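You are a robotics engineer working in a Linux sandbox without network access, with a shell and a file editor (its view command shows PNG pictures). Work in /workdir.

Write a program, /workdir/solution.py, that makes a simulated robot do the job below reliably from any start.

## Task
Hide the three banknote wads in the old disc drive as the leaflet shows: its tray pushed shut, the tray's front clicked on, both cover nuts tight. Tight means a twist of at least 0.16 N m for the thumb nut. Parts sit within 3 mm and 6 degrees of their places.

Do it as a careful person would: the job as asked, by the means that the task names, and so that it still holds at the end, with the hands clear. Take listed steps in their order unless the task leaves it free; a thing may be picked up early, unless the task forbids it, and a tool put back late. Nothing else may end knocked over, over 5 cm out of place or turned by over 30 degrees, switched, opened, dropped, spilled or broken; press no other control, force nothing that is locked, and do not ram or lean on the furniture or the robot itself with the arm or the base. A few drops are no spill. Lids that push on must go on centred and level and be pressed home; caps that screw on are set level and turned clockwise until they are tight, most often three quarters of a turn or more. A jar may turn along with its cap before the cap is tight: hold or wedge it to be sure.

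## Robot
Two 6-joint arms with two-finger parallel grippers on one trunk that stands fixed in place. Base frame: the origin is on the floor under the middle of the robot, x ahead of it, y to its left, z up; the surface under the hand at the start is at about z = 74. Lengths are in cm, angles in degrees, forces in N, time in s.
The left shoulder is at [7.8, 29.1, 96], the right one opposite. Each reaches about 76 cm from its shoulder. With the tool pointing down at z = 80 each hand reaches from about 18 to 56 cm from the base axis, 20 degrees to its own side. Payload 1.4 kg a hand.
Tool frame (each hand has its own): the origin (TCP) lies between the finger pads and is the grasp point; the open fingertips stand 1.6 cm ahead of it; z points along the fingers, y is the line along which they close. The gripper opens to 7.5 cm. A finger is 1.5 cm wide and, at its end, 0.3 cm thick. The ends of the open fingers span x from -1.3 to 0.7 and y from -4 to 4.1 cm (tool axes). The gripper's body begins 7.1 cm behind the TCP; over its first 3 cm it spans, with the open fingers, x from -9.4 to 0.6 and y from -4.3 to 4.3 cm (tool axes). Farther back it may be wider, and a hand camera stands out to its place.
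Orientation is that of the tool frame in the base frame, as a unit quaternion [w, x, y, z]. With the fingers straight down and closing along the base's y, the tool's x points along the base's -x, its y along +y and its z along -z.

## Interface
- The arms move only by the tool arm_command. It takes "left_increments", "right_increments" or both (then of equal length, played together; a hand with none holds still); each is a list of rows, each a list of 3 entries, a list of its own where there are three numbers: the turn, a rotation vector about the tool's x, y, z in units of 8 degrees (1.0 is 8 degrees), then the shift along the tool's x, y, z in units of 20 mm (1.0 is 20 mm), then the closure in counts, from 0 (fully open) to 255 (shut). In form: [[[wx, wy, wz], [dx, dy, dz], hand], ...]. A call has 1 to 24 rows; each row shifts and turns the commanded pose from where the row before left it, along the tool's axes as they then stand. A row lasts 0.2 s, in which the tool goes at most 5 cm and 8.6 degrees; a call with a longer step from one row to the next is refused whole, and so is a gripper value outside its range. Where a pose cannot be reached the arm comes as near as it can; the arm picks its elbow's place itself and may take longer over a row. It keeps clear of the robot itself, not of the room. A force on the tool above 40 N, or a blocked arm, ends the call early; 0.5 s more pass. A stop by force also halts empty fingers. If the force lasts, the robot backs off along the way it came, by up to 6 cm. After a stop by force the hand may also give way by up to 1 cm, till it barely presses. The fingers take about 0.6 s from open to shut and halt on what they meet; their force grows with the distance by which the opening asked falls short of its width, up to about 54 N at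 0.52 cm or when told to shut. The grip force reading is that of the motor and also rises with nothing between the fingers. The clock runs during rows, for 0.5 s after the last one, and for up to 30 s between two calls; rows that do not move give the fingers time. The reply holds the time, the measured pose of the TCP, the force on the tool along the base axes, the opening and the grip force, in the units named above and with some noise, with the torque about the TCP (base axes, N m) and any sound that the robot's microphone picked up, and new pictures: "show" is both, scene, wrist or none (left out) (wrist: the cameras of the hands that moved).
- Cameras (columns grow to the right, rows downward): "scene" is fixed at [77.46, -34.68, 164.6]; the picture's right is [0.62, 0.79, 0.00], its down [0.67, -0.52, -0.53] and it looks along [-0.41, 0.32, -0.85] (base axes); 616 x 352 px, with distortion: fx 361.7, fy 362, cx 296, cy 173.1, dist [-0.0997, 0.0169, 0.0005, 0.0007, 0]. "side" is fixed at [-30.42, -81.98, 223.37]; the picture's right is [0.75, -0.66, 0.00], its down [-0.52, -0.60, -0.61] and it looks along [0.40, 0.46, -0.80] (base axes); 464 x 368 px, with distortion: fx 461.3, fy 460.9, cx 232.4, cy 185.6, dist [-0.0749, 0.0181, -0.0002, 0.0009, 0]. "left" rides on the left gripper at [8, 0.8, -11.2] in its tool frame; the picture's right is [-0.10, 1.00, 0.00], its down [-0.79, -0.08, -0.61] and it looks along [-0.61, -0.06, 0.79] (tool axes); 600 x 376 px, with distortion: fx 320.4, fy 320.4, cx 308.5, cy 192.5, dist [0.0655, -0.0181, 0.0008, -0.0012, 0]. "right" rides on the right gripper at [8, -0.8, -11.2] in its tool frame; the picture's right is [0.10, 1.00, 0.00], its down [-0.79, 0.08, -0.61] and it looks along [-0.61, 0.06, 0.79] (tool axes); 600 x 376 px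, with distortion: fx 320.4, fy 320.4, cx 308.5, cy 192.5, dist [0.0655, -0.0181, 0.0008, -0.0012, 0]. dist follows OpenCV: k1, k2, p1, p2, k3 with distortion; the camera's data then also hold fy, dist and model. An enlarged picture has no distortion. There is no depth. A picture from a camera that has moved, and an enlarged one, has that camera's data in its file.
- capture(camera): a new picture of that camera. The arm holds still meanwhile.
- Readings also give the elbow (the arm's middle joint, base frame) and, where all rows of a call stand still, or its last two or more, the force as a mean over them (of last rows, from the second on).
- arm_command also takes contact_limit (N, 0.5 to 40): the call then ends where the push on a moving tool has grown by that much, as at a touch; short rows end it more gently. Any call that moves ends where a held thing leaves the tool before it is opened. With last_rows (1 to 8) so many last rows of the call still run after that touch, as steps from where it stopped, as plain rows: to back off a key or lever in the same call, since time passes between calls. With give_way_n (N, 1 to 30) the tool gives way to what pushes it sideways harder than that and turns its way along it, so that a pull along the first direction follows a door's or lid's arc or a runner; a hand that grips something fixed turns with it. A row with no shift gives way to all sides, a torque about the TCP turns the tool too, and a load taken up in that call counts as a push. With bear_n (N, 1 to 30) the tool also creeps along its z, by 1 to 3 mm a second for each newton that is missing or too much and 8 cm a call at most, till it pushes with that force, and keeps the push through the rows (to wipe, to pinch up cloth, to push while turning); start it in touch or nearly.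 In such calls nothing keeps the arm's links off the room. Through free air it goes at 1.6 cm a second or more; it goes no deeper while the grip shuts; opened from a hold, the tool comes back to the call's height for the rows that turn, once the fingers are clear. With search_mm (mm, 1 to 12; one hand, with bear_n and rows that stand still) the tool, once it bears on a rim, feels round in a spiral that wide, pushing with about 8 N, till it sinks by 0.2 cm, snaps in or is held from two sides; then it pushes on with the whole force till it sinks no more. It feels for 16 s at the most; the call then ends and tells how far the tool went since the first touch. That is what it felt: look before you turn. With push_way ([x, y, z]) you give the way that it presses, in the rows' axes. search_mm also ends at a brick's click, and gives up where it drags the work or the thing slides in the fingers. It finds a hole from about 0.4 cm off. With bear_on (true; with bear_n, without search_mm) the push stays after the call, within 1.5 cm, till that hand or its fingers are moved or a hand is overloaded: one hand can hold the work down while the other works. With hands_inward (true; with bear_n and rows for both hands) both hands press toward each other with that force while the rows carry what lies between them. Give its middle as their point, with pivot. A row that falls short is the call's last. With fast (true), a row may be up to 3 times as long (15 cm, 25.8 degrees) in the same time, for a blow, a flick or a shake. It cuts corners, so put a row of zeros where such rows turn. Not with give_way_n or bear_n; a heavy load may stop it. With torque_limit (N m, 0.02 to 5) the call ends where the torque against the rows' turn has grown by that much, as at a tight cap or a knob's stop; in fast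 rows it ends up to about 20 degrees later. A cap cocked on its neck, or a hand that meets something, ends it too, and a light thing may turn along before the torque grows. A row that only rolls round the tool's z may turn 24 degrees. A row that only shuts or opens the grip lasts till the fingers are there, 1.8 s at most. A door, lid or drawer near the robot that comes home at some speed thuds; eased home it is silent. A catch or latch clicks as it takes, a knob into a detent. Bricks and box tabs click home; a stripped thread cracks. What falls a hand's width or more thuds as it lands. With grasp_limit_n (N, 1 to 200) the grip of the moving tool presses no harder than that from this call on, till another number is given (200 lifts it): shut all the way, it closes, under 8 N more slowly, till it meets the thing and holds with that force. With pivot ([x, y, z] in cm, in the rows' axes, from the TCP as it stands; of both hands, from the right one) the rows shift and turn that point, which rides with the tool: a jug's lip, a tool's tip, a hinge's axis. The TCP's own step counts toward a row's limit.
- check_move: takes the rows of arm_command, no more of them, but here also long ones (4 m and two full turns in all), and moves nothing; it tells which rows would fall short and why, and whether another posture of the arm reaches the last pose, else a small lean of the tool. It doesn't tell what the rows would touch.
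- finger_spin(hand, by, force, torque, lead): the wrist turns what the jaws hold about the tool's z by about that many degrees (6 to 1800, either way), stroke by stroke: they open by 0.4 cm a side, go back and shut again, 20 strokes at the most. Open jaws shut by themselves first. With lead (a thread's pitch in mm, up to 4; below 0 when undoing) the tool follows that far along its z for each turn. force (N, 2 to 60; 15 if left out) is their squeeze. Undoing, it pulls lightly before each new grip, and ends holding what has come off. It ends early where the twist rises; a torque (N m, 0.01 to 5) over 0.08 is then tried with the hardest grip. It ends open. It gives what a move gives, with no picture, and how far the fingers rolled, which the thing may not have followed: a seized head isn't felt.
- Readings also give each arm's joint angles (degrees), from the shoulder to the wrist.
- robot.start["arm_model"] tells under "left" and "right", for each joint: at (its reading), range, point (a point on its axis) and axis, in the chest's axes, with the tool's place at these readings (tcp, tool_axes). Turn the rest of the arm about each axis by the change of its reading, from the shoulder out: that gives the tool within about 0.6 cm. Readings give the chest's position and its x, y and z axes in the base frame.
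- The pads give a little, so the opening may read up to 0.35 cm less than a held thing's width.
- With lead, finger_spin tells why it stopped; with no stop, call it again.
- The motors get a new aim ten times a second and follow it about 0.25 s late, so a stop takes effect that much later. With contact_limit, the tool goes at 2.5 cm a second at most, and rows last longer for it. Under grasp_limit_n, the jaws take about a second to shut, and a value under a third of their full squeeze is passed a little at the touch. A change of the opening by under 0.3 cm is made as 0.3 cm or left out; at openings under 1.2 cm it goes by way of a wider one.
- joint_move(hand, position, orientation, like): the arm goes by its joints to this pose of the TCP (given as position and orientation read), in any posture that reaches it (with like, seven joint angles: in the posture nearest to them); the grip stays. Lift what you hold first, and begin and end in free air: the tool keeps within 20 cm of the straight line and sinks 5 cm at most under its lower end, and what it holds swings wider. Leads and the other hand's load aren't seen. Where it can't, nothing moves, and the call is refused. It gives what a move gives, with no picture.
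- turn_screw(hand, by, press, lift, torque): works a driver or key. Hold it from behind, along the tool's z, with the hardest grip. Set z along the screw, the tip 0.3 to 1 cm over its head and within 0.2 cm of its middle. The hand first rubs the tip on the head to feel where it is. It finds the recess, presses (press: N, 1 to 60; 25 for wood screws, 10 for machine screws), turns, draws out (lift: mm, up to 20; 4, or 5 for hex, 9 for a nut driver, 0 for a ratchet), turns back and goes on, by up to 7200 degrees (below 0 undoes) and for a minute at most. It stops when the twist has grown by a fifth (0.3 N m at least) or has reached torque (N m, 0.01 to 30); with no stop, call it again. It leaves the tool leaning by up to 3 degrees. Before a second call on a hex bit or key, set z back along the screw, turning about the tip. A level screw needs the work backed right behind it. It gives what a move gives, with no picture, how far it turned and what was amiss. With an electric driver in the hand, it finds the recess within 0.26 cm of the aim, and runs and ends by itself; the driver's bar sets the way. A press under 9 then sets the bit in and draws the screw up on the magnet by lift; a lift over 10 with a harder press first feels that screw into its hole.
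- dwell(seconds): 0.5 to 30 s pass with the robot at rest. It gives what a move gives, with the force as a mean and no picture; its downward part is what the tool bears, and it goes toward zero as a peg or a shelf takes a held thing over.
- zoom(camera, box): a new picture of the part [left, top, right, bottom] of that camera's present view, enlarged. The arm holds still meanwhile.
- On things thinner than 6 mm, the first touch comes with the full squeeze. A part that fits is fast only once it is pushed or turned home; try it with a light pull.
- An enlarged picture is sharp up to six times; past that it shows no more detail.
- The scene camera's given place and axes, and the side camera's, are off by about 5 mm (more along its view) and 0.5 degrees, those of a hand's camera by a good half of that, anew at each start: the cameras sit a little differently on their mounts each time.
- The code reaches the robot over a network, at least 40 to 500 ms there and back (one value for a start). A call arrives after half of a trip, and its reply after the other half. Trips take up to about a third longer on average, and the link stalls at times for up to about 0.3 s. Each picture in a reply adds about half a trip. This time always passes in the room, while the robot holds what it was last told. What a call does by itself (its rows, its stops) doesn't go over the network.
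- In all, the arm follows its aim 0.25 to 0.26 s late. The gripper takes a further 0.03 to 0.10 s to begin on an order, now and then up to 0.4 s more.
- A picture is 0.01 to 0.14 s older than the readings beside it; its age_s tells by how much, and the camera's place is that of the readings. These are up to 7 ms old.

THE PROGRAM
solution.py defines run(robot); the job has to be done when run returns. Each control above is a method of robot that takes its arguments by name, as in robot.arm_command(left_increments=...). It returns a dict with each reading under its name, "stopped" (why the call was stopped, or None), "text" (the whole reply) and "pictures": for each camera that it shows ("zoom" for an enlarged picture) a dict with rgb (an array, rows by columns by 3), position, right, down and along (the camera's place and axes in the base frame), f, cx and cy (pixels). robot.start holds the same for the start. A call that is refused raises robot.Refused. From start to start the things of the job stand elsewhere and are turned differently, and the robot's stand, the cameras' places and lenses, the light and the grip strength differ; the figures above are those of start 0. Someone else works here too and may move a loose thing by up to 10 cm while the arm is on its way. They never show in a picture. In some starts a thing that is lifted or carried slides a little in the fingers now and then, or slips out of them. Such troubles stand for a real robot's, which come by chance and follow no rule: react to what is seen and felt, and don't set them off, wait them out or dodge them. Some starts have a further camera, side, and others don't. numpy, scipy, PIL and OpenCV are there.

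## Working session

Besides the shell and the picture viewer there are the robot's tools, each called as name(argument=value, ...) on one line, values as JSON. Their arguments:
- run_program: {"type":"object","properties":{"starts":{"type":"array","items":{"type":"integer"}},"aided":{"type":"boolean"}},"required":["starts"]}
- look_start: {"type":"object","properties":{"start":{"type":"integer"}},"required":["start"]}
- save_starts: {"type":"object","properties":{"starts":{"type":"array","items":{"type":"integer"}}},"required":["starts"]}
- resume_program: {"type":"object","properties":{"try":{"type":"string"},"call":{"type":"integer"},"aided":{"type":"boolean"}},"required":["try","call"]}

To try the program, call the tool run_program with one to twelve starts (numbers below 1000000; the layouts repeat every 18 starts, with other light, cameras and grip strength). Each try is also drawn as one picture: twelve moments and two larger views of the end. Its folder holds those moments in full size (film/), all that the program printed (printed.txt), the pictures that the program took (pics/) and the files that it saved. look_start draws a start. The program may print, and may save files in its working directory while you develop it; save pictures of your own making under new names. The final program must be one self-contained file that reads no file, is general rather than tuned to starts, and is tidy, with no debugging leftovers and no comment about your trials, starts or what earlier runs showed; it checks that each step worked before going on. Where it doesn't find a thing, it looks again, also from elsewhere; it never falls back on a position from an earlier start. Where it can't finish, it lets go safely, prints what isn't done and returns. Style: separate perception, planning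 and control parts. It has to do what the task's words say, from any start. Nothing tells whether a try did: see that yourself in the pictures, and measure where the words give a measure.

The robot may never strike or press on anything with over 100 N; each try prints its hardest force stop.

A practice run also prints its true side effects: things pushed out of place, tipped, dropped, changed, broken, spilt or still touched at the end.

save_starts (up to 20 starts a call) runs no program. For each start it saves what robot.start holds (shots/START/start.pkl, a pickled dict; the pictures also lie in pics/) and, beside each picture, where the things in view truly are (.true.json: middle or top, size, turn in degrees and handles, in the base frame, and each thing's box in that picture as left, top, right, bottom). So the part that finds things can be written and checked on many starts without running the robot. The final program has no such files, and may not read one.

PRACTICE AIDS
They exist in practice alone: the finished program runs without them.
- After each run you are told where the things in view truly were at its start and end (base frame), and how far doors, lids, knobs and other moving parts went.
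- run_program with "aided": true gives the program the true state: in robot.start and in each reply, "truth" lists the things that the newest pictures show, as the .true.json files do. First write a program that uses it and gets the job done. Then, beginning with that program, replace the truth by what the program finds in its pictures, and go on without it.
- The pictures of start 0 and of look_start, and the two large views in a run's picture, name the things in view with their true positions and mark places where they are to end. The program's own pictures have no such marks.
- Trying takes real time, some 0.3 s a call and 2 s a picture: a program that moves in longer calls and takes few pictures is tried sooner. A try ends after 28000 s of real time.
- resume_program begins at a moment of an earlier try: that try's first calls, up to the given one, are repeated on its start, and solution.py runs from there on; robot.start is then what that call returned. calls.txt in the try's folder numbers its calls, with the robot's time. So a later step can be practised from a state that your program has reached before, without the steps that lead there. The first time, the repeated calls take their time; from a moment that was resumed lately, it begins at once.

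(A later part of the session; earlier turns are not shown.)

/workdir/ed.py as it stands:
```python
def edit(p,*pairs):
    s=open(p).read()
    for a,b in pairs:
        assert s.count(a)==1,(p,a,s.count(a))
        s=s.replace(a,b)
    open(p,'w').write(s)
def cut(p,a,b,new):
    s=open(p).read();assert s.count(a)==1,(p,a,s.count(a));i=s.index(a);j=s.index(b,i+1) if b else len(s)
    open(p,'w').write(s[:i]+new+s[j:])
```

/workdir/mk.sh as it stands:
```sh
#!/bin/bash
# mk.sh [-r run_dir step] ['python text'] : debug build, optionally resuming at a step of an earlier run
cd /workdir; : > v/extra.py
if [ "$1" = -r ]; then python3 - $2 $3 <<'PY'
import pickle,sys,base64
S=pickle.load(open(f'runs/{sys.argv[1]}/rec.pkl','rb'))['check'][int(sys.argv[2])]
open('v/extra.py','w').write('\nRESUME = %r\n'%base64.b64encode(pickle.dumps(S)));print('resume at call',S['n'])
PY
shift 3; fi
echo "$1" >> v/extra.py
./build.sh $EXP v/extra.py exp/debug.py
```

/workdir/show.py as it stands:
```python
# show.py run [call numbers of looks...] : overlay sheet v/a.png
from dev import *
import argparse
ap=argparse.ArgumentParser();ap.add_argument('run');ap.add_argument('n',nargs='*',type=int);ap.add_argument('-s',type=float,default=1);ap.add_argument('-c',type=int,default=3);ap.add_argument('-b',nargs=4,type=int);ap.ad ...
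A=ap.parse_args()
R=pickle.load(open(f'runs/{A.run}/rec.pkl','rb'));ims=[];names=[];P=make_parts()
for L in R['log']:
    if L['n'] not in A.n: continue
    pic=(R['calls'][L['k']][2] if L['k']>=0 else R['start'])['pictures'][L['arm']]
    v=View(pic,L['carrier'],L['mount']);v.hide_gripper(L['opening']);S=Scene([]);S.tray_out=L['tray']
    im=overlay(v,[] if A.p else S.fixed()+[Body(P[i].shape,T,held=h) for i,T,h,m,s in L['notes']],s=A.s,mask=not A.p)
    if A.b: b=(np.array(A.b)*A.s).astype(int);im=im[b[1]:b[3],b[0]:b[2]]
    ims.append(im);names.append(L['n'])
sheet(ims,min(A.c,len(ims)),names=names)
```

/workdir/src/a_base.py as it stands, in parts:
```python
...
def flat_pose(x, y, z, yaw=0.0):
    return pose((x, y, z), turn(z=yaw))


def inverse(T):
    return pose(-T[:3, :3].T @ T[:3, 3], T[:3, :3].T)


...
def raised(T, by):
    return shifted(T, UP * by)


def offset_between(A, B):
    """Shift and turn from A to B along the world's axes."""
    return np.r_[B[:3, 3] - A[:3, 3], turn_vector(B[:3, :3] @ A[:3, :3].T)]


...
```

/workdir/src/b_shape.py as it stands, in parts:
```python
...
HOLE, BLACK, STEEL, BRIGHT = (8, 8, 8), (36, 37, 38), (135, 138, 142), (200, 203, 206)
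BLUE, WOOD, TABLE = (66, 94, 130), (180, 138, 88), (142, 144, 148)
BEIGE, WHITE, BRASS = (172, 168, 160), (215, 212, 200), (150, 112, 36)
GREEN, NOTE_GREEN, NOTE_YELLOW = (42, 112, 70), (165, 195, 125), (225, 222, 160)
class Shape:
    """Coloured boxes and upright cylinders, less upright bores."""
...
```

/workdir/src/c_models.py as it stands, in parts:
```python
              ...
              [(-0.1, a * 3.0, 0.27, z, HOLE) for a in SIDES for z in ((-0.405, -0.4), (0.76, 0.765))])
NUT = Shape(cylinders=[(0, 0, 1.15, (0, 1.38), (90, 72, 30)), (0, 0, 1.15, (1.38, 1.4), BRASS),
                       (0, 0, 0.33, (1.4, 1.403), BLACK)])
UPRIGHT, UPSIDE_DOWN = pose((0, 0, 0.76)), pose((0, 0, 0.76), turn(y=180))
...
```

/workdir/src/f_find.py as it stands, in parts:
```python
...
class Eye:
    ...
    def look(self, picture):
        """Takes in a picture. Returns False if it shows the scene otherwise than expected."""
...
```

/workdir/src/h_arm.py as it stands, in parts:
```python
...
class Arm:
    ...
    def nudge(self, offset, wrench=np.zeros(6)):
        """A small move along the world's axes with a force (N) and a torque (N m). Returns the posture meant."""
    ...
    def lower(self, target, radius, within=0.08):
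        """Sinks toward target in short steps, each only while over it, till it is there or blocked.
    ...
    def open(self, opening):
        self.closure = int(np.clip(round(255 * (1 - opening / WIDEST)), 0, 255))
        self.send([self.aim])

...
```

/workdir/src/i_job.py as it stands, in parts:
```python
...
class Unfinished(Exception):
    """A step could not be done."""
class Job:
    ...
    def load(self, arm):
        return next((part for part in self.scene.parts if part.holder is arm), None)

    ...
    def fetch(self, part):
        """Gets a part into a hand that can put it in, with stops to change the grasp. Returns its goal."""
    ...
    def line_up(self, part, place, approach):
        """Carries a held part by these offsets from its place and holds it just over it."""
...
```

View /workdir/v/a.png

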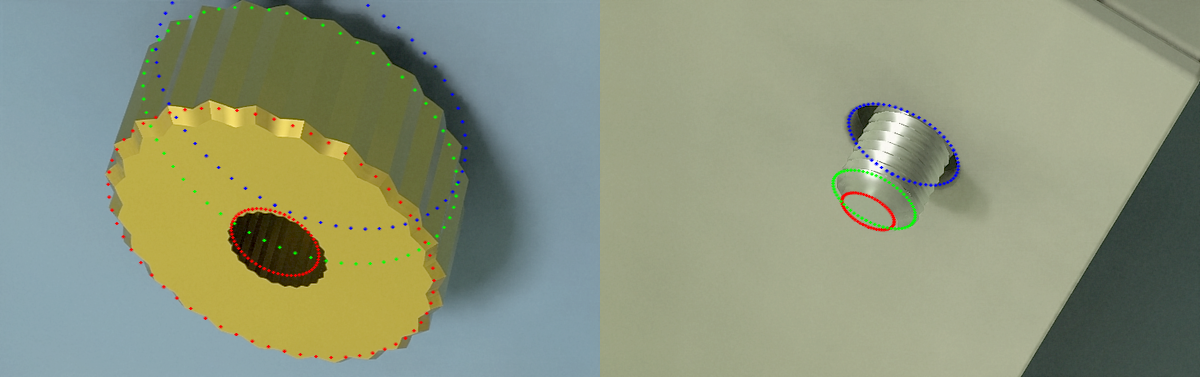

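```bash
cd /workdir && python3 - <<'EOF'
from ed import *
edit('src/c_models.py',('''NUT = Shape(cylinders=[(0, 0, 1.15, (0, 1.38), (90, 72, 30)), (0, 0, 1.15, (1.38, 1.4), BRASS),
                       (0, 0, 0.33, (1.4, 1.403), BLACK)])''','''NUT = Shape(cylinders=[(0, 0, 0.62, (0, 0.4), DULL_BRASS), (0, 0, 1.16, (0.4, 1.39), DULL_BRASS),
                       (0, 0, 1.14, (1.39, 1.44), BRASS), (0, 0, 0.32, (1.44, 1.46), BLACK)])'''),
('BEIGE, WHITE, BRASS = (172, 168, 160), (215, 212, 200), (150, 112, 36)','BEIGE, WHITE, BRASS, DULL_BRASS = (172, 168, 160), (215, 212, 200), (150, 112, 36), (90, 72, 30)'))
EOF
cat > exp/nut2.py <<'EOF'

def _truth(job, arm, tag=''):
    r = job.robot.capture(camera=arm.name)
    job.eyes[arm].look(r['pictures'][arm.name])
    for t in r.get('truth', []):
        if 'nut' in t['name'] and t['centre'][2] > 77: print('   TRUTH', tag, np.round(np.array(t['centre']) - (43.3, -7, 74.8), 2), t['yaw'], t['tilt'], np.round(np.array(t['foot_top_z']) - 74.8, 2), 'F', arm.reply[arm.name + '_contact_force'], arm.reply[arm.name + '_wrist_torque'], 'lag', arm.aim - arm.joints - arm.bias)

def _exp(self, nut):
    place, arm = self.fetch(nut), nut.holder
    self.line_up(nut, place, nut.approach)
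    _truth(self, arm, 'lined')
    arm.lower(raised(place, 0.2) @ inverse(nut.pose), 0)
    _truth(self, arm, 'lowered')
    def hold(yaw, force):
        target = place @ flat_pose(0, 0, 0, yaw) @ inverse(nut.pose)
        offset = offset_between(arm.tool, target); offset[2] = -0.03
        arm.nudge(offset, np.r_[0, 0, -force, 0, 0, 0])
    for f in (2, 4, 6):
        hold(0, f); hold(0, f); _truth(self, arm, f'push {f}')
    for yaw in range(-8, -121, -8):
        hold(yaw, 4)
        if yaw % 24 == 0: _truth(self, arm, f'yaw {yaw}')
    for f in (0, -2, -4):
        hold(-120, f); _truth(self, arm, f'pull {f}')
    raise Unfinished('exp done')
Job.screw_on = _exp
Job.clear_hands = lambda self: None
EOF
EXP=exp/nut2.py ./mk.sh -r 017_start12 8 'LAST=8'
```

```text
resume at call 221
1992 solution.pyTraceback (most recent call last):
  File "<stdin>", line 2, in <module>
  File "/workdir/ed.py", line 4, in edit
    assert s.count(a)==1,(p,a,s.count(a))
           ^^^^^^^^^^^^^
AssertionError: ('src/c_models.py', 'BEIGE, WHITE, BRASS = (172, 168, 160), (215, 212, 200), (150, 112, 36)', 0)
```

resume_program(try="017_start12", call=221, aided=true)

```text
start 12: the program ran to its end; ended at 355 s after 82 calls; force stops 0; side effects: drive nut is still touched; picture: runs/019_start12/film.png
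truly, at the start (base frame, cm): green banknote wad middle [28.7, 23.5, 75.3], turned 134.0 degrees; green banknote wad middle [30.6, 14.5, 75.3], turned -90.0 degrees; dummy circuit card middle [47.3, -40.5, 76.1], turned -90.0 degrees; slim banknote wad middle [32.3, -40.0, 75.8], turned -90.0 degrees; drive cover middle [45.3, 18.1, 76.1], turned -90.0 degrees; tray front middle [29.2, -7.0, 75.6], turned 180.0 degrees; thumb nut middle [29.3, -20.5, 75.5], turned -90.0 degrees; thumb nut middle [29.3, -26.5, 75.5], turned -90.0 degrees; old drive tray middle [43.3, -22.8, 78.0], slid to 12.5 (shut 0.0, open 12.5); blue parts board middle [39.8, -10.0, 74.8], turned -90.0 degrees; old disc drive middle [43.3, -7.0, 77.3], turned -90.0 degrees; disc drive leaflet middle [70.6, -10.9, 87.3], turned -86.0 degrees
truly, at the end (base frame, cm): green banknote wad middle [28.7, 23.5, 75.3], turned 134.0 degrees; green banknote wad middle [30.6, 14.5, 75.3], turned -90.0 degrees; dummy circuit card middle [47.3, -40.5, 76.1], turned -90.0 degrees; slim banknote wad middle [32.3, -40.0, 75.8], turned -90.0 degrees; drive cover middle [43.3, -6.9, 79.1], turned -90.0 degrees; tray front middle [43.3, -17.7, 78.3], turned -90.0 degrees; thumb nut middle [29.3, -20.5, 75.5], turned -90.0 degrees; thumb nut middle [37.8, 1.7, 80.7], turned -143.0 degrees; old disc drive middle [43.3, -7.0, 77.3], turned -90.0 degrees; blue parts board middle [39.8, -10.0, 74.8], turned -90.0 degrees; disc drive leaflet middle [70.6, -10.9, 87.3], turned -86.0 degrees
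truly, parts that move: old drive tray slides from 0 (shut) to 125 (open) mm: 125 at the start, 0 to 125 on the way, 0 at the end
t 0.80 [ 0.01  0.02  0.02  0.01 -0.03  0.02] wad:0.86/18 cover:0.85/45 nut*:0.52/41[-5.22 8.71 4.68 y59.9 t0.2]
   TRUTH push 6 [-5.   8.8  5.9] -30.0 10 [5.  6.9] F [-1.7, -0.1, 7.2] [-0.04, 0.02, -0.02] lag [ 0.02  2.36  1.11 -0.02 -2.15 -0.35]
 281    look right 0.75 [ 0.05 -0.01 -0.03 -0.01 -0.08 -0.  ] wad:0.56/3 cover:0.91/40 nut*:0.56/41[-5.25 8.71 4.68 y36.2 t0.6]
   TRUTH yaw -24 [-5.1  8.7  5.9] -54.0 10 [5.  6.9] F [-2.4, -1.5, 3.1] [0.01, -0.04, 0.03] lag [-0.34  1.58  1.06 -0.77 -1.71  0.51]
 285    look right 0.80 [ 0.04  0.03  0.01  0.08 -0.08  0.03] wad:0.38/3 cover:0.84/56 nut*:0.57/40[-5.28 8.77 4.65 y11.9 t0.3]
   TRUTH yaw -48 [-5.3  8.6  5.9] -78.0 9 [5.  6.8] F [-4.1, -2.6, 2.0] [-0.02, 0.0, 0.04] lag [-0.37  1.76  0.66 -0.5  -1.48  0.24]
 289    look right 0.82 [-0.03  0.01 -0.03  0.05 -0.03  0.01] wad:0.89/34 cover:0.83/55 nut*:0.62/40[-5.29 8.87 4.63 y-12.3 t0.3]
   TRUTH yaw -72 [-5.4  8.7  5.9] -102.0 9 [5.  6.8] F [1.9, 2.1, 5.5] [-0.02, -0.02, 0.0] lag [-0.34  1.19  1.9  -1.03 -0.88  0.18]
 293    look right 0.83 [-0.04  0.02  0.01  0.04  0.03 -0.05] wad:0.93/84 wad:0.78/23 cover:0.82/74 nut*:0.61/40[-5.27 8.93 4.61 y-28.3 t1.1]
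   TRUTH yaw -96 [-5.5  8.7  5.9] -118.0 7 [5.  6.8] F [-1.6, -1.6, 3.5] [0.05, -0.07, 0.01] lag [-1.27  6.69 -8.89  5.33 -1.05  7.21]
 297    look right 0.75 [ 0.    0.04  0.01  0.09 -0.05 -0.08] wad:0.93/99 wad:0.77/41 cover:0.87/55 nut*:0.63/40[-5.23 9.01 4.58 y-52.2 t1.6]
   TRUTH yaw -120 [-5.5  8.8  5.9] -142.0 7 [5.  6.8] F [-1.4, 0.0, 4.7] [0.01, -0.09, 0.02] lag [-1.41  6.37 -8.12  5.27 -0.79  7.23]
 299    look right 0.76 [-0.03 -0.01 -0.05 -0.07  0.04 -0.04] wad:0.93/99 wad:0.79/41 cover:0.86/58 nut*:0.64/40[-5.18 8.91 4.62 y-52.5 t1.6]
   TRUTH pull 0 [-5.5  8.7  5.9] -143.0 7 [5.  6.8] F [1.4, 0.8, 1.0] [0.0, 0.02, 0.03] lag [-1.12  3.38 -4.95  3.52 -0.47  7.23]
 301    look right 0.77 [ 0.   -0.01 -0.02 -0.06 -0.04  0.03] wad:0.93/99 wad:0.82/41 cover:0.88/58 nut*:0.63/40[-5.20 8.91 4.61 y-52.7 t1.5]
   TRUTH pull -2 [-5.5  8.7  5.9] -143.0 7 [5.  6.8] F [-0.6, -0.6, -0.6] [0.05, -0.03, -0.02] lag [-1.09  2.61 -5.16  3.62 -0.2   7.02]
 303    look right 0.76 [-0.01 -0.01 -0.02 -0.06 -0.01  0.02] wad:0.93/99 wad:0.80/41 cover:0.87/59 nut*:0.64/40[-5.21 8.87 4.61 y-52.7 t1.5]
   TRUTH pull -4 [-5.5  8.7  5.9] -143.0 7 [5.  6.8] F [-0.5, -0.2, -0.2] [0.05, 0.02, 0.02] lag [-1.06  1.96 -5.33  3.76 -0.08  7.04]
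Stopped: exp done. Not done: first nut tight
 303  clear_hands 
===== end 303 cpu 5
```

```bash
cd /workdir && cut -c1-250 runs/019_start12/printed.txt | head -36; grep -n "BRASS" src/*.py; python3 show.py 019_start12 235 237 243 -s 3 -b 200 120 400 290 -c 3
```

```text
===== 8 first nut tight call 221 cpu 0
 221  screw_on thumb nut
 221    fetch thumb nut
 221      transfer thumb nut -> (<right p0 h90 w2.3> [-5.20 8.70 4.40 y60.0 t0.0] True) (0) 
 221      pick thumb nut <right p0 h90 w2.3>
 224        look right 0.70 [ 0.05 -0.02  0.   -0.08 -0.13 -0.  ] front:0.59/50 nut:0.79/46[-14.04 -19.65 0.04 y-0.0 t0.0] nut:0.79/37
 226        look right 0.74 [ 0.01 -0.   -0.01 -0.02  0.02 -0.02] nut:0.76/53[-14.05 -19.67 0.04 y-0.0 t0.0] nut:0.79/41
 228        settle [-14.05 -19.67 3.82 y90.0 t180.0] 0.15 -> True (1) [-0.08 -0.05 -0.07 -0.14  0.27  0.15]
 230        look right 0.73 [ 0.01 -0.   -0.01 -0.02 -0.01  0.02] nut:0.75/57[-14.06 -19.67 0.04 y-0.0 t0.0] nut:0.74/43
 234        settle [-14.06 -19.67 2.02 y90.0 t180.0] 0.09 2.00 -> True (4) [ 0.03  0.01  0.01 -0.02 -0.08  0.01]
 235        shut 20 -> None (1) (2.24, 15.6)
 237        look right 0.63 [-0.04 -0.03 -0.01 -0.06  0.1  -0.06] front:0.61/50 nut*:0.66/40[-13.68 -19.31 2.78 y0.2 t0.9] nut:0.75/38
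 237      pick  -> True (16) 
 237    fetch  -> [-5.20 8.70 4.40 y60.0 t0.0] (16) 
 237    line_up thumb nut [-5.20 8.70 4.40 y60.0 t0.0] [[0.  0.  2.2] [0.  0.  1. ]]
 239      look right 0.84 [-0.15  0.03 -0.07 -0.35  0.16  0.25] wad:0.92/38 wad:0.83/28 cover:0.88/47 nut*:0.53/41[-5.65 8.85 6.83 y60.3 t10.3]
 241      settle [-5.07 8.67 9.05 y150.0 t169.8] 0.15 1.15 3 -> True (2) [-0.05  0.01  0.12  0.14 -0.2  -0.05]
 242      look right 0.82 [-0.04  0.01 -0.01 -0.07  0.06  0.12] wad:0.90/26 cover:0.84/49 nut*:0.52/41[-5.18 8.68 6.49 y60.2 t0.5]
 243      settle [-5.07 8.66 7.83 y150.0 t170.3] 0.15 1.15 3 -> True (1) [-0.04 -0.11 -0.15  0.15  0.31 -0.24]
 244      look right 0.80 [-0.   -0.04 -0.03 -0.04  0.04 -0.05] wad:0.88/21 cover:0.83/45 nut*:0.53/41[-5.15 8.76 5.51 y60.2 t0.4]
 254      settle [-5.06 8.66 7.84 y150.0 t170.4] 0.06 1.15 -> False (10) [ 0.06 -0.05  0.03  0.41  0.08 -0.27]
 255      look right 0.81 [ 0.04 -0.02  0.01  0.01 -0.03 -0.02] wad:0.88/22 cover:0.83/45 nut*:0.54/41[-5.22 8.72 5.38 y60.3 t0.5]
 256    look right 0.81 [ 0.01 -0.    0.01  0.   -0.02 -0.01] wad:0.88/22 cover:0.84/45 nut*:0.53/41[-5.22 8.72 5.38 y60.2 t0.6]
   TRUTH lined [-5.   8.7  6.6] -30.0 10 [5.6 7.5] F [-0.8, -1.3, 0.4] [0.01, 0.0, 0.01] lag [-0.05 -0.48  0.21  0.16 -0.45 -0.23]
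 267    lower [-5.06 8.65 7.04 y150.0 t170.6] 0 -> 0.10 (11) [-0.01  0.01 -0.1   0.1   0.01  0.15]
 268    look right 0.81 [-0.02  0.05  0.02  0.03 -0.03  0.06] wad:0.86/18 cover:0.85/45 nut*:0.51/41[-5.21 8.74 4.73 y59.9 t0.2]
   TRUTH lowered [-5.   8.8  5.9] -30.0 10 [5.  6.9] F [0.1, -0.3, 2.5] [-0.01, 0.03, 0.02] lag [ 0.14  0.97  0.28 -0.41 -0.91 -0.33]
 271    look right 0.81 [-0.01 -0.01 -0.   -0.02  0.01 -0.01] wad:0.88/18 cover:0.86/45 nut*:0.52/41[-5.19 8.75 4.75 y60.1 t0.2]
   TRUTH push 2 [-5.   8.8  5.9] -30.0 10 [5.  6.9] F [-1.2, 1.4, 1.6] [-0.04, -0.01, 0.0] lag [-0.32  0.24  0.55  0.06 -1.17 -0.12]
 274    look right 0.81 [-0.    0.01  0.01 -0.   -0.02 -0.01] wad:0.87/18 cover:0.85/45 nut*:0.52/41[-5.19 8.73 4.73 y60.1 t0.2]
   TRUTH push 4 [-5.   8.8  5.9] -30.0 10 [5.  6.9] F [-0.7, 1.5, 4.6] [0.0, 0.01, -0.04] lag [-0.05  1.6   0.92  0.01 -1.27  0.03]
 277    look right 0.80 [ 0.01  0.02  0.02  0.01 -0.03  0.02] wad:0.86/18 cover:0.85/45 nut*:0.52/41[-5.22 8.71 4.68 y59.9 t0.2]
   TRUTH push 6 [-5.   8.8  5.9] -30.0 10 [5.  6.9] F [-1.7, -0.1, 7.2] [-0.04, 0.02, -0.02] lag [ 0.02  2.36  1.11 -0.02 -2.15 -0.35]
 281    look right 0.75 [ 0.05 -0.01 -0.03 -0.01 -0.08 -0.  ] wad:0.56/3 cover:0.91/40 nut*:0.56/41[-5.25 8.71 4.68 y36.2 t0.6]
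   TRUTH yaw -24 [-5.1  8.7  5.9] -54.0 10 [5.  6.9] F [-2.4, -1.5, 3.1] [0.01, -0.04, 0.03] lag [-0.34  1.58  1.06 -0.77 -1.71  0.51]
 285    look right 0.80 [ 0.04  0.03  0.01  0.08 -0.08  0.03] wad:0.38/3 cover:0.84/56 nut*:0.57/40[-5.28 8.77 4.65 y11.9 t0.3]
src/b_shape.py:8:BEIGE, WHITE, BRASS = (172, 168, 160), (215, 212, 200), (150, 112, 36)
src/c_models.py:58:NUT = Shape(cylinders=[(0, 0, 1.15, (0, 1.38), (90, 72, 30)), (0, 0, 1.15, (1.38, 1.4), BRASS),
```

View /workdir/v/a.png

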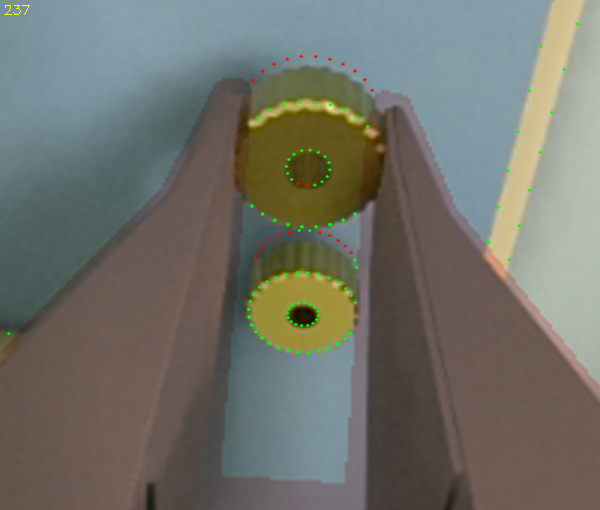

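```bash
cd /workdir && python3 - <<'EOF'
from ed import *
edit('src/c_models.py',('''NUT = Shape(cylinders=[(0, 0, 1.15, (0, 1.38), (90, 72, 30)), (0, 0, 1.15, (1.38, 1.4), BRASS),
                       (0, 0, 0.33, (1.4, 1.403), BLACK)])''','''NUT = Shape(cylinders=[(0, 0, 0.62, (0, 0.4), DULL_BRASS), (0, 0, 1.16, (0.4, 1.39), DULL_BRASS),
                       (0, 0, 1.14, (1.39, 1.44), BRASS), (0, 0, 0.32, (1.44, 1.46), BLACK)])'''))
edit('src/b_shape.py',('BEIGE, WHITE, BRASS = (172, 168, 160), (215, 212, 200), (150, 112, 36)','BEIGE, WHITE, BRASS, DULL_BRASS = (172, 168, 160), (215, 212, 200), (150, 112, 36), (90, 72, 30)'))
edit('exp/nut2.py',("    _truth(self, arm, 'lined')\n","    _truth(self, arm, 'lined')\n    self.robot.zoom(camera=arm.name, box=[250, 125, 355, 215])\n"),
("    _truth(self, arm, 'lowered')\n","    _truth(self, arm, 'lowered')\n    self.robot.zoom(camera=arm.name, box=[250, 125, 355, 215])\n"),("range(-8, -121, -8)","range(-8, -73, -8)"),("hold(-120, f)","hold(-72, f)"))
EOF
EXP=exp/nut2.py ./mk.sh -r 017_start12 8 'LAST=8'
```

```text
resume at call 221
1994 solution.py
```

resume_program(try="017_start12", call=221, aided=true)

```text
start 12: the program ran to its end; ended at 335 s after 63 calls; force stops 0; side effects: drive nut is still touched; picture: runs/020_start12/film.png
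truly, at the start (base frame, cm): green banknote wad middle [28.7, 23.5, 75.3], turned 134.0 degrees; green banknote wad middle [30.6, 14.5, 75.3], turned -90.0 degrees; dummy circuit card middle [47.3, -40.5, 76.1], turned -90.0 degrees; slim banknote wad middle [32.3, -40.0, 75.8], turned -90.0 degrees; drive cover middle [45.3, 18.1, 76.1], turned -90.0 degrees; tray front middle [29.2, -7.0, 75.6], turned 180.0 degrees; thumb nut middle [29.3, -20.5, 75.5], turned -90.0 degrees; thumb nut middle [29.3, -26.5, 75.5], turned -90.0 degrees; old drive tray middle [43.3, -22.8, 78.0], slid to 12.5 (shut 0.0, open 12.5); blue parts board middle [39.8, -10.0, 74.8], turned -90.0 degrees; old disc drive middle [43.3, -7.0, 77.3], turned -90.0 degrees; disc drive leaflet middle [70.6, -10.9, 87.3], turned -86.0 degrees
truly, at the end (base frame, cm): green banknote wad middle [28.7, 23.5, 75.3], turned 134.0 degrees; green banknote wad middle [30.6, 14.5, 75.3], turned -90.0 degrees; dummy circuit card middle [47.3, -40.5, 76.1], turned -90.0 degrees; slim banknote wad middle [32.3, -40.0, 75.8], turned -90.0 degrees; drive cover middle [43.3, -6.8, 79.2], turned -90.0 degrees; tray front middle [43.2, -17.6, 78.4], turned -90.0 degrees; thumb nut middle [29.3, -20.5, 75.5], turned -90.0 degrees; thumb nut middle [38.1, 1.8, 80.5], turned -102.0 degrees; old disc drive middle [43.3, -6.9, 77.4], turned -90.0 degrees; blue parts board middle [39.8, -10.0, 74.8], turned -90.0 degrees; disc drive leaflet middle [70.6, -10.9, 87.3], turned -86.0 degrees
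truly, parts that move: old drive tray slides from 0 (shut) to 125 (open) mm: 125 at the start, 0 to 125 on the way, 0 at the end
0.01  0.   -0.01 -0.03  0.03] wad:0.92/34 wad:0.46/2 cover:0.90/37 nut*:0.56/41[-5.14 8.61 5.05 y59.9 t0.3]
   TRUTH push 2 [-5.2  8.8  5.7] -30.0 0 [5.  6.5] F [-0.7, 0.2, 1.6] [-0.01, -0.02, -0.05] lag [ 0.28  0.42  0.56 -0.34 -0.73 -0.09]
 263    look right 0.86 [-0.    0.02  0.01  0.03 -0.01 -0.01] wad:0.91/34 wad:0.46/2 cover:0.92/37 nut*:0.56/41[-5.13 8.59 5.03 y60.0 t0.4]
   TRUTH push 4 [-5.2  8.8  5.7] -30.0 0 [5.  6.5] F [-1.3, -2.6, 2.3] [0.04, -0.01, -0.02] lag [ 0.22  0.99  0.87 -0.3  -1.12  0.16]
 266    look right 0.87 [ 0.    0.   -0.    0.02 -0.   -0.  ] wad:0.92/34 wad:0.46/2 cover:0.93/37 nut*:0.58/41[-5.14 8.61 5.03 y59.9 t0.4]
   TRUTH push 6 [-5.2  8.8  5.7] -30.0 0 [5.  6.5] F [0.9, 1.2, 6.4] [0.0, 0.06, 0.04] lag [ 0.2   1.75  1.32 -0.38 -1.39  0.33]
 270    look right 0.86 [-0.02 -0.04  0.   -0.12  0.01  0.03] wad:0.85/17 cover:0.93/36 nut*:0.66/41[-5.13 8.58 5.02 y36.6 t0.3]
   TRUTH yaw -24 [-5.2  8.8  5.7] -53.0 0 [5.  6.5] F [0.1, -1.5, 4.3] [-0.02, 0.15, 0.06] lag [ 0.19  2.06  0.17  0.15 -1.1   1.01]
 274    look right 0.79 [-0.02  0.02  0.02 -0.04 -0.02  0.11] wad:0.72/12 cover:0.82/55 nut*:0.62/41[-5.13 8.57 5.03 y12.4 t0.5]
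   TRUTH yaw -48 [-5.2  8.8  5.7] -78.0 0 [5.  6.5] F [-2.0, -3.1, 4.0] [0.06, -0.09, 0.06] lag [-0.17  1.58  0.99 -0.75 -1.35  0.86]
 278    look right 0.83 [-0.03 -0.03 -0.04 -0.03  0.02 -0.06] wad:0.92/49 wad:0.42/2 cover:0.84/55 nut*:0.69/41[-5.17 8.60 4.99 y-12.0 t0.2]
   TRUTH yaw -72 [-5.2  8.8  5.7] -102.0 0 [5.  6.5] F [1.0, 2.6, 5.2] [-0.07, -0.04, 0.07] lag [-0.28  1.77  0.72 -0.48 -1.    0.55]
 280    look right 0.83 [-0.02  0.01 -0.03 -0.01 -0.02  0.06] wad:0.91/49 wad:0.37/2 cover:0.84/55 nut*:0.74/41[-5.16 8.58 5.02 y-12.2 t0.3]
   TRUTH pull 0 [-5.2  8.8  5.7] -102.0 0 [5.  6.5] F [0.5, -1.2, -0.3] [-0.01, -0.11, 0.0] lag [ 0.18  0.18  0.51 -0.79 -0.04  0.25]
 282    look right 0.83 [ 0.03 -0.03 -0.02 -0.05 -0.08 -0.08] wad:0.91/50 wad:0.40/2 cover:0.84/56 nut*:0.75/41[-5.20 8.64 5.02 y-12.0 t0.2]
   TRUTH pull -2 [-5.2  8.8  5.7] -102.0 0 [5.  6.5] F [-1.7, -1.8, -2.0] [0.02, -0.01, -0.02] lag [ 0.25 -0.37 -0.17 -0.34  0.42  0.19]
 284    look right 0.83 [-0.01 -0.   -0.01  0.01  0.01 -0.04] wad:0.92/50 wad:0.41/2 cover:0.84/56 nut*:0.77/41[-5.19 8.64 5.03 y-11.9 t0.2]
   TRUTH pull -4 [-5.2  8.8  5.7] -102.0 0 [5.  6.5] F [-1.9, -3.3, -3.6] [0.07, -0.01, -0.01] lag [ 0.2  -0.85 -0.43 -0.21  0.79  0.38]
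Stopped: exp done. Not done: first nut tight
 284  clear_hands 
===== end 284 cpu 4
```

```bash
cd /workdir && cut -c1-230 $(ls -d runs/* | tail -1)/printed.txt | grep -v "^ *[0-9]* *settle" | head -44
```

```text
===== 8 first nut tight call 221 cpu 0
 221  screw_on thumb nut
 221    fetch thumb nut
 221      transfer thumb nut -> (<right p0 h90 w2.3> [-5.20 8.70 4.40 y60.0 t0.0] True) (0) 
 221      pick thumb nut <right p0 h90 w2.3>
 224        look right 0.73 [ 0.03  0.02 -0.    0.02 -0.08  0.01] front:0.59/50 nut:0.88/42[-14.04 -19.67 0.04 y-0.0 t0.0] nut:0.88/35
 226        look right 0.76 [ 0.01 -0.05 -0.02 -0.1  -0.05 -0.06] nut:0.84/50[-14.04 -19.65 0.04 y-0.0 t0.0] nut:0.82/39
 230        look right 0.72 [ 0.02  0.   -0.01 -0.01 -0.04  0.01] nut:0.83/54[-14.06 -19.65 0.05 y-0.0 t0.1] nut:0.83/42
 236        shut 20 -> None (1) (2.24, 16.6)
 238        look right 0.66 [-0.04  0.05 -0.01  0.1   0.11  0.1 ] front:0.61/50 nut*:0.87/40[-13.71 -19.52 2.71 y0.2 t0.5] nut:0.89/37
 238      pick  -> True (17) 
 238    fetch  -> [-5.20 8.70 4.40 y60.0 t0.0] (17) 
 238    line_up thumb nut [-5.20 8.70 4.40 y60.0 t0.0] [[0.  0.  2.2] [0.  0.  1. ]]
 240      look right 0.84 [-0.07 -0.07 -0.1  -0.47  0.06  0.11] wad:0.92/40 wad:0.83/31 cover:0.89/44 nut*:0.57/41[-5.35 8.73 7.22 y60.5 t0.8]
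 243      look right 0.85 [ 0.03  0.02  0.02  0.05 -0.02 -0.02] wad:0.92/36 wad:0.80/20 cover:0.87/46 nut*:0.55/41[-5.17 8.77 6.40 y60.2 t0.4]
 245      look right 0.83 [-0.1   0.02 -0.03 -0.11  0.14  0.13] wad:0.90/35 wad:0.74/12 cover:0.84/42 nut*:0.53/41[-5.16 8.71 5.64 y60.1 t0.1]
 246    look right 0.55 [ 0.03 -0.   -0.01 -0.02 -0.03 -0.06] wad:0.55/33 wad:0.03/12 cover:0.54/41 nut*:0.57/41[-5.12 8.71 5.64 y60.0 t0.1]
   TRUTH lined [-5.5  8.8  5.8] -30.0 0 [5.1 6.6] F [-1.0, -0.5, 0.2] [-0.01, -0.01, 0.01] lag [-0.05  1.2   0.3  -0.05 -0.38  0.32]
 255    lower [-5.23 8.72 6.59 y150.0 t179.7] 0 -> 0.40 (8) [-0.03  0.   -0.4   0.27 -0.   -0.1 ]
 256    look right 0.86 [-0.   -0.03  0.   -0.03  0.06 -0.08] wad:0.91/34 wad:0.47/2 cover:0.90/37 nut*:0.56/41[-5.17 8.65 5.01 y60.0 t0.3]
   TRUTH lowered [-5.2  8.8  5.7] -30.0 0 [5.  6.5] F [0.2, 0.9, 4.1] [-0.01, 0.05, -0.03] lag [ 0.25  1.2   0.26 -0.58 -0.98  0.08]
 260    look right 0.86 [ 0.01  0.01  0.   -0.01 -0.03  0.03] wad:0.92/34 wad:0.46/2 cover:0.90/37 nut*:0.56/41[-5.14 8.61 5.05 y59.9 t0.3]
   TRUTH push 2 [-5.2  8.8  5.7] -30.0 0 [5.  6.5] F [-0.7, 0.2, 1.6] [-0.01, -0.02, -0.05] lag [ 0.28  0.42  0.56 -0.34 -0.73 -0.09]
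 263    look right 0.86 [-0.    0.02  0.01  0.03 -0.01 -0.01] wad:0.91/34 wad:0.46/2 cover:0.92/37 nut*:0.56/41[-5.13 8.59 5.03 y60.0 t0.4]
   TRUTH push 4 [-5.2  8.8  5.7] -30.0 0 [5.  6.5] F [-1.3, -2.6, 2.3] [0.04, -0.01, -0.02] lag [ 0.22  0.99  0.87 -0.3  -1.12  0.16]
 266    look right 0.87 [ 0.    0.   -0.    0.02 -0.   -0.  ] wad:0.92/34 wad:0.46/2 cover:0.93/37 nut*:0.58/41[-5.14 8.61 5.03 y59.9 t0.4]
   TRUTH push 6 [-5.2  8.8  5.7] -30.0 0 [5.  6.5] F [0.9, 1.2, 6.4] [0.0, 0.06, 0.04] lag [ 0.2   1.75  1.32 -0.38 -1.39  0.33]
 270    look right 0.86 [-0.02 -0.04  0.   -0.12  0.01  0.03] wad:0.85/17 cover:0.93/36 nut*:0.66/41[-5.13 8.58 5.02 y36.6 t0.3]
   TRUTH yaw -24 [-5.2  8.8  5.7] -53.0 0 [5.  6.5] F [0.1, -1.5, 4.3] [-0.02, 0.15, 0.06] lag [ 0.19  2.06  0.17  0.15 -1.1   1.01]
 274    look right 0.79 [-0.02  0.02  0.02 -0.04 -0.02  0.11] wad:0.72/12 cover:0.82/55 nut*:0.62/41[-5.13 8.57 5.03 y12.4 t0.5]
   TRUTH yaw -48 [-5.2  8.8  5.7] -78.0 0 [5.  6.5] F [-2.0, -3.1, 4.0] [0.06, -0.09, 0.06] lag [-0.17  1.58  0.99 -0.75 -1.35  0.86]
 278    look right 0.83 [-0.03 -0.03 -0.04 -0.03  0.02 -0.06] wad:0.92/49 wad:0.42/2 cover:0.84/55 nut*:0.69/41[-5.17 8.60 4.99 y-12.0 t0.2]
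   TRUTH yaw -72 [-5.2  8.8  5.7] -102.0 0 [5.  6.5] F [1.0, 2.6, 5.2] [-0.07, -0.04, 0.07] lag [-0.28  1.77  0.72 -0.48 -1.    0.55]
 280    look right 0.83 [-0.02  0.01 -0.03 -0.01 -0.02  0.06] wad:0.91/49 wad:0.37/2 cover:0.84/55 nut*:0.74/41[-5.16 8.58 5.02 y-12.2 t0.3]
   TRUTH pull 0 [-5.2  8.8  5.7] -102.0 0 [5.  6.5] F [0.5, -1.2, -0.3] [-0.01, -0.11, 0.0] lag [ 0.18  0.18  0.51 -0.79 -0.04  0.25]
 282    look right 0.83 [ 0.03 -0.03 -0.02 -0.05 -0.08 -0.08] wad:0.91/50 wad:0.40/2 cover:0.84/56 nut*:0.75/41[-5.20 8.64 5.02 y-12.0 t0.2]
   TRUTH pull -2 [-5.2  8.8  5.7] -102.0 0 [5.  6.5] F [-1.7, -1.8, -2.0] [0.02, -0.01, -0.02] lag [ 0.25 -0.37 -0.17 -0.34  0.42  0.19]
 284    look right 0.83 [-0.01 -0.   -0.01  0.01  0.01 -0.04] wad:0.92/50 wad:0.41/2 cover:0.84/56 nut*:0.77/41[-5.19 8.64 5.03 y-11.9 t0.2]
   TRUTH pull -4 [-5.2  8.8  5.7] -102.0 0 [5.  6.5] F [-1.9, -3.3, -3.6] [0.07, -0.01, -0.01] lag [ 0.2  -0.85 -0.43 -0.21  0.79  0.38]
Stopped: exp done. Not done: first nut tight
 284  clear_hands 
===== end 284 cpu 4
```

```bash
cd /workdir && python3 - <<'EOF'
from dev import *
R=pickle.load(open('runs/020_start12/rec.pkl','rb'))
for k in range(241,250):
    n,kw,r=R['calls'][k-R['base']-1]
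    print(k,n,r.get('time_s'),r.get('right_position'),r.get('right_joint angles'),r.get('right_contact_force'),{a:b for a,b in kw.items()} if n=='arm_command' and len(kw['right_increments'])<2 else '', [ (t['centre']) for t in r.get('truth',[]) if 'nut' in t['name']])
print(R['calls'][245-R['base']-1][2]['text'])
print(R['calls'][244-R['base']-1][2]['text'])
EOF
```

```text
241 arm_command 303.9 [37.94, 1.13, 83.12] [49.6, 44.6, 0.0, 76.7, 60.4, 89.4, -97.0] [-0.8, -2.0, 0.2] {'right_increments': [[[np.float64(-0.07328785822855309), np.float64(0.04076691686449353), np.float64(0.17321325972952956)], [np.float64(0.21836933903012046), np.float64(0.20821089230322443), np.float64(0.645322472986102)], 255]]} [[29.3, -20.5, 75.5], [37.8, 1.7, 81.7]]
242 arm_command 305.1 [37.97, 1.47, 83.36] [49.9, 44.2, 0.0, 76.8, 59.9, 89.4, -97.2] [2.9, 3.9, 0.1] {'right_increments': [[[np.float64(0.314143667735559), np.float64(-0.011426556953323645), np.float64(-0.09396056688572411)], [np.float64(-0.12514124548900263), np.float64(-0.32300202748259643), np.float64(-0.7422373679351821)], 255]]} [[29.3, -20.5, 75.5], [38.0, 1.9, 81.8]]
243 capture None None None None  [[29.3, -20.5, 75.5], [38.0, 1.9, 81.9]]
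244 arm_command 306.3 [38.06, 1.35, 82.56] [49.6, 44.4, 0.0, 78.3, 57.8, 89.2, -97.2] [-1.0, -0.5, 0.2] {'right_increments': [[[np.float64(-0.24897975217857954), np.float64(-0.09164095147960409), np.float64(0.10086628170176686)], [np.float64(0.032765799995559064), np.float64(0.34409122133064507), np.float64(1.272633758031347)], 255]]} [[29.3, -20.5, 75.5], [38.0, 2.0, 81.1]]
245 capture None None None None  [[29.3, -20.5, 75.5], [37.9, 1.9, 81.0]]
246 capture None None None None  [[29.3, -20.5, 75.5], [37.8, 1.8, 80.6]]
247 zoom None None None None  [[29.3, -20.5, 75.5], [37.8, 1.8, 80.6]]
248 arm_command 308.0 [37.93, 1.29, 82.08] [49.7, 45.1, 0.0, 78.2, 57.9, 89.1, -97.1] [-1.2, -1.9, -1.0] {'right_increments': [[[np.float64(0.04201536807738913), np.float64(0.06567727713659555), np.float64(-0.033237295165458966)], [np.float64(-0.03069855804921673), np.float64(-0.09735902739002533), np.float64(-0.019724976039583453)], 255]]} [[29.3, -20.5, 75.5], [37.8, 1.8, 80.6]]
249 arm_command 308.8 [38.03, 1.44, 82.14] [49.8, 45.1, 0.0, 78.3, 57.4, 89.3, -97.1] [-0.5, -0.9, -0.7] {'right_increments': [[[np.float64(0.12624310389212673), np.float64(0.08012640658392182), np.float64(-0.026247885969811258)], [np.float64(0.05233919926726038), np.float64(-0.16630521253791208), np.float64(-0.3687393460274251)], 255]]} [[29.3, -20.5, 75.5], [38.0, 1.9, 80.7]]
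taken
time_s: 306.3
left_position: [26.25, 29.06, 100.45]
left_orientation: [0.053, -0.006, 0.999, -0.006]
left_contact_force: [1.5, 1.2, 0.4]
left_wrist_torque: [0.03, 0.0, -0.02]
left_opening: 2.65
left_grip_force: 0.0
left_joint angles: [1.8, -10.9, 0.0, 108.1, 76.7, 89.6, 2.4]
left_elbow: [2.99, 30.12, 121.91]
right_position: [38.06, 1.35, 82.56]
right_orientation: [0.001, 0.958, -0.286, -0.008]
right_contact_force: [-1.0, -0.5, 0.2]
right_wrist_torque: [-0.01, -0.01, 0.01]
right_opening: 2.24
right_grip_force: 16.3
right_joint angles: [49.6, 44.4, 0.0, 78.3, 57.8, 89.2, -97.2]
right_elbow: [19.33, -14.41, 114.88]
right joints allow a turn about the tool's z of: [220.0, -20.0]
chest position: [-0.0, 0.01, 96.01]
chest axes: [[1.0, 0.0, 0.0], [0.0, 1.0, 0.0], [0.0, 0.0, 1.0]]
```

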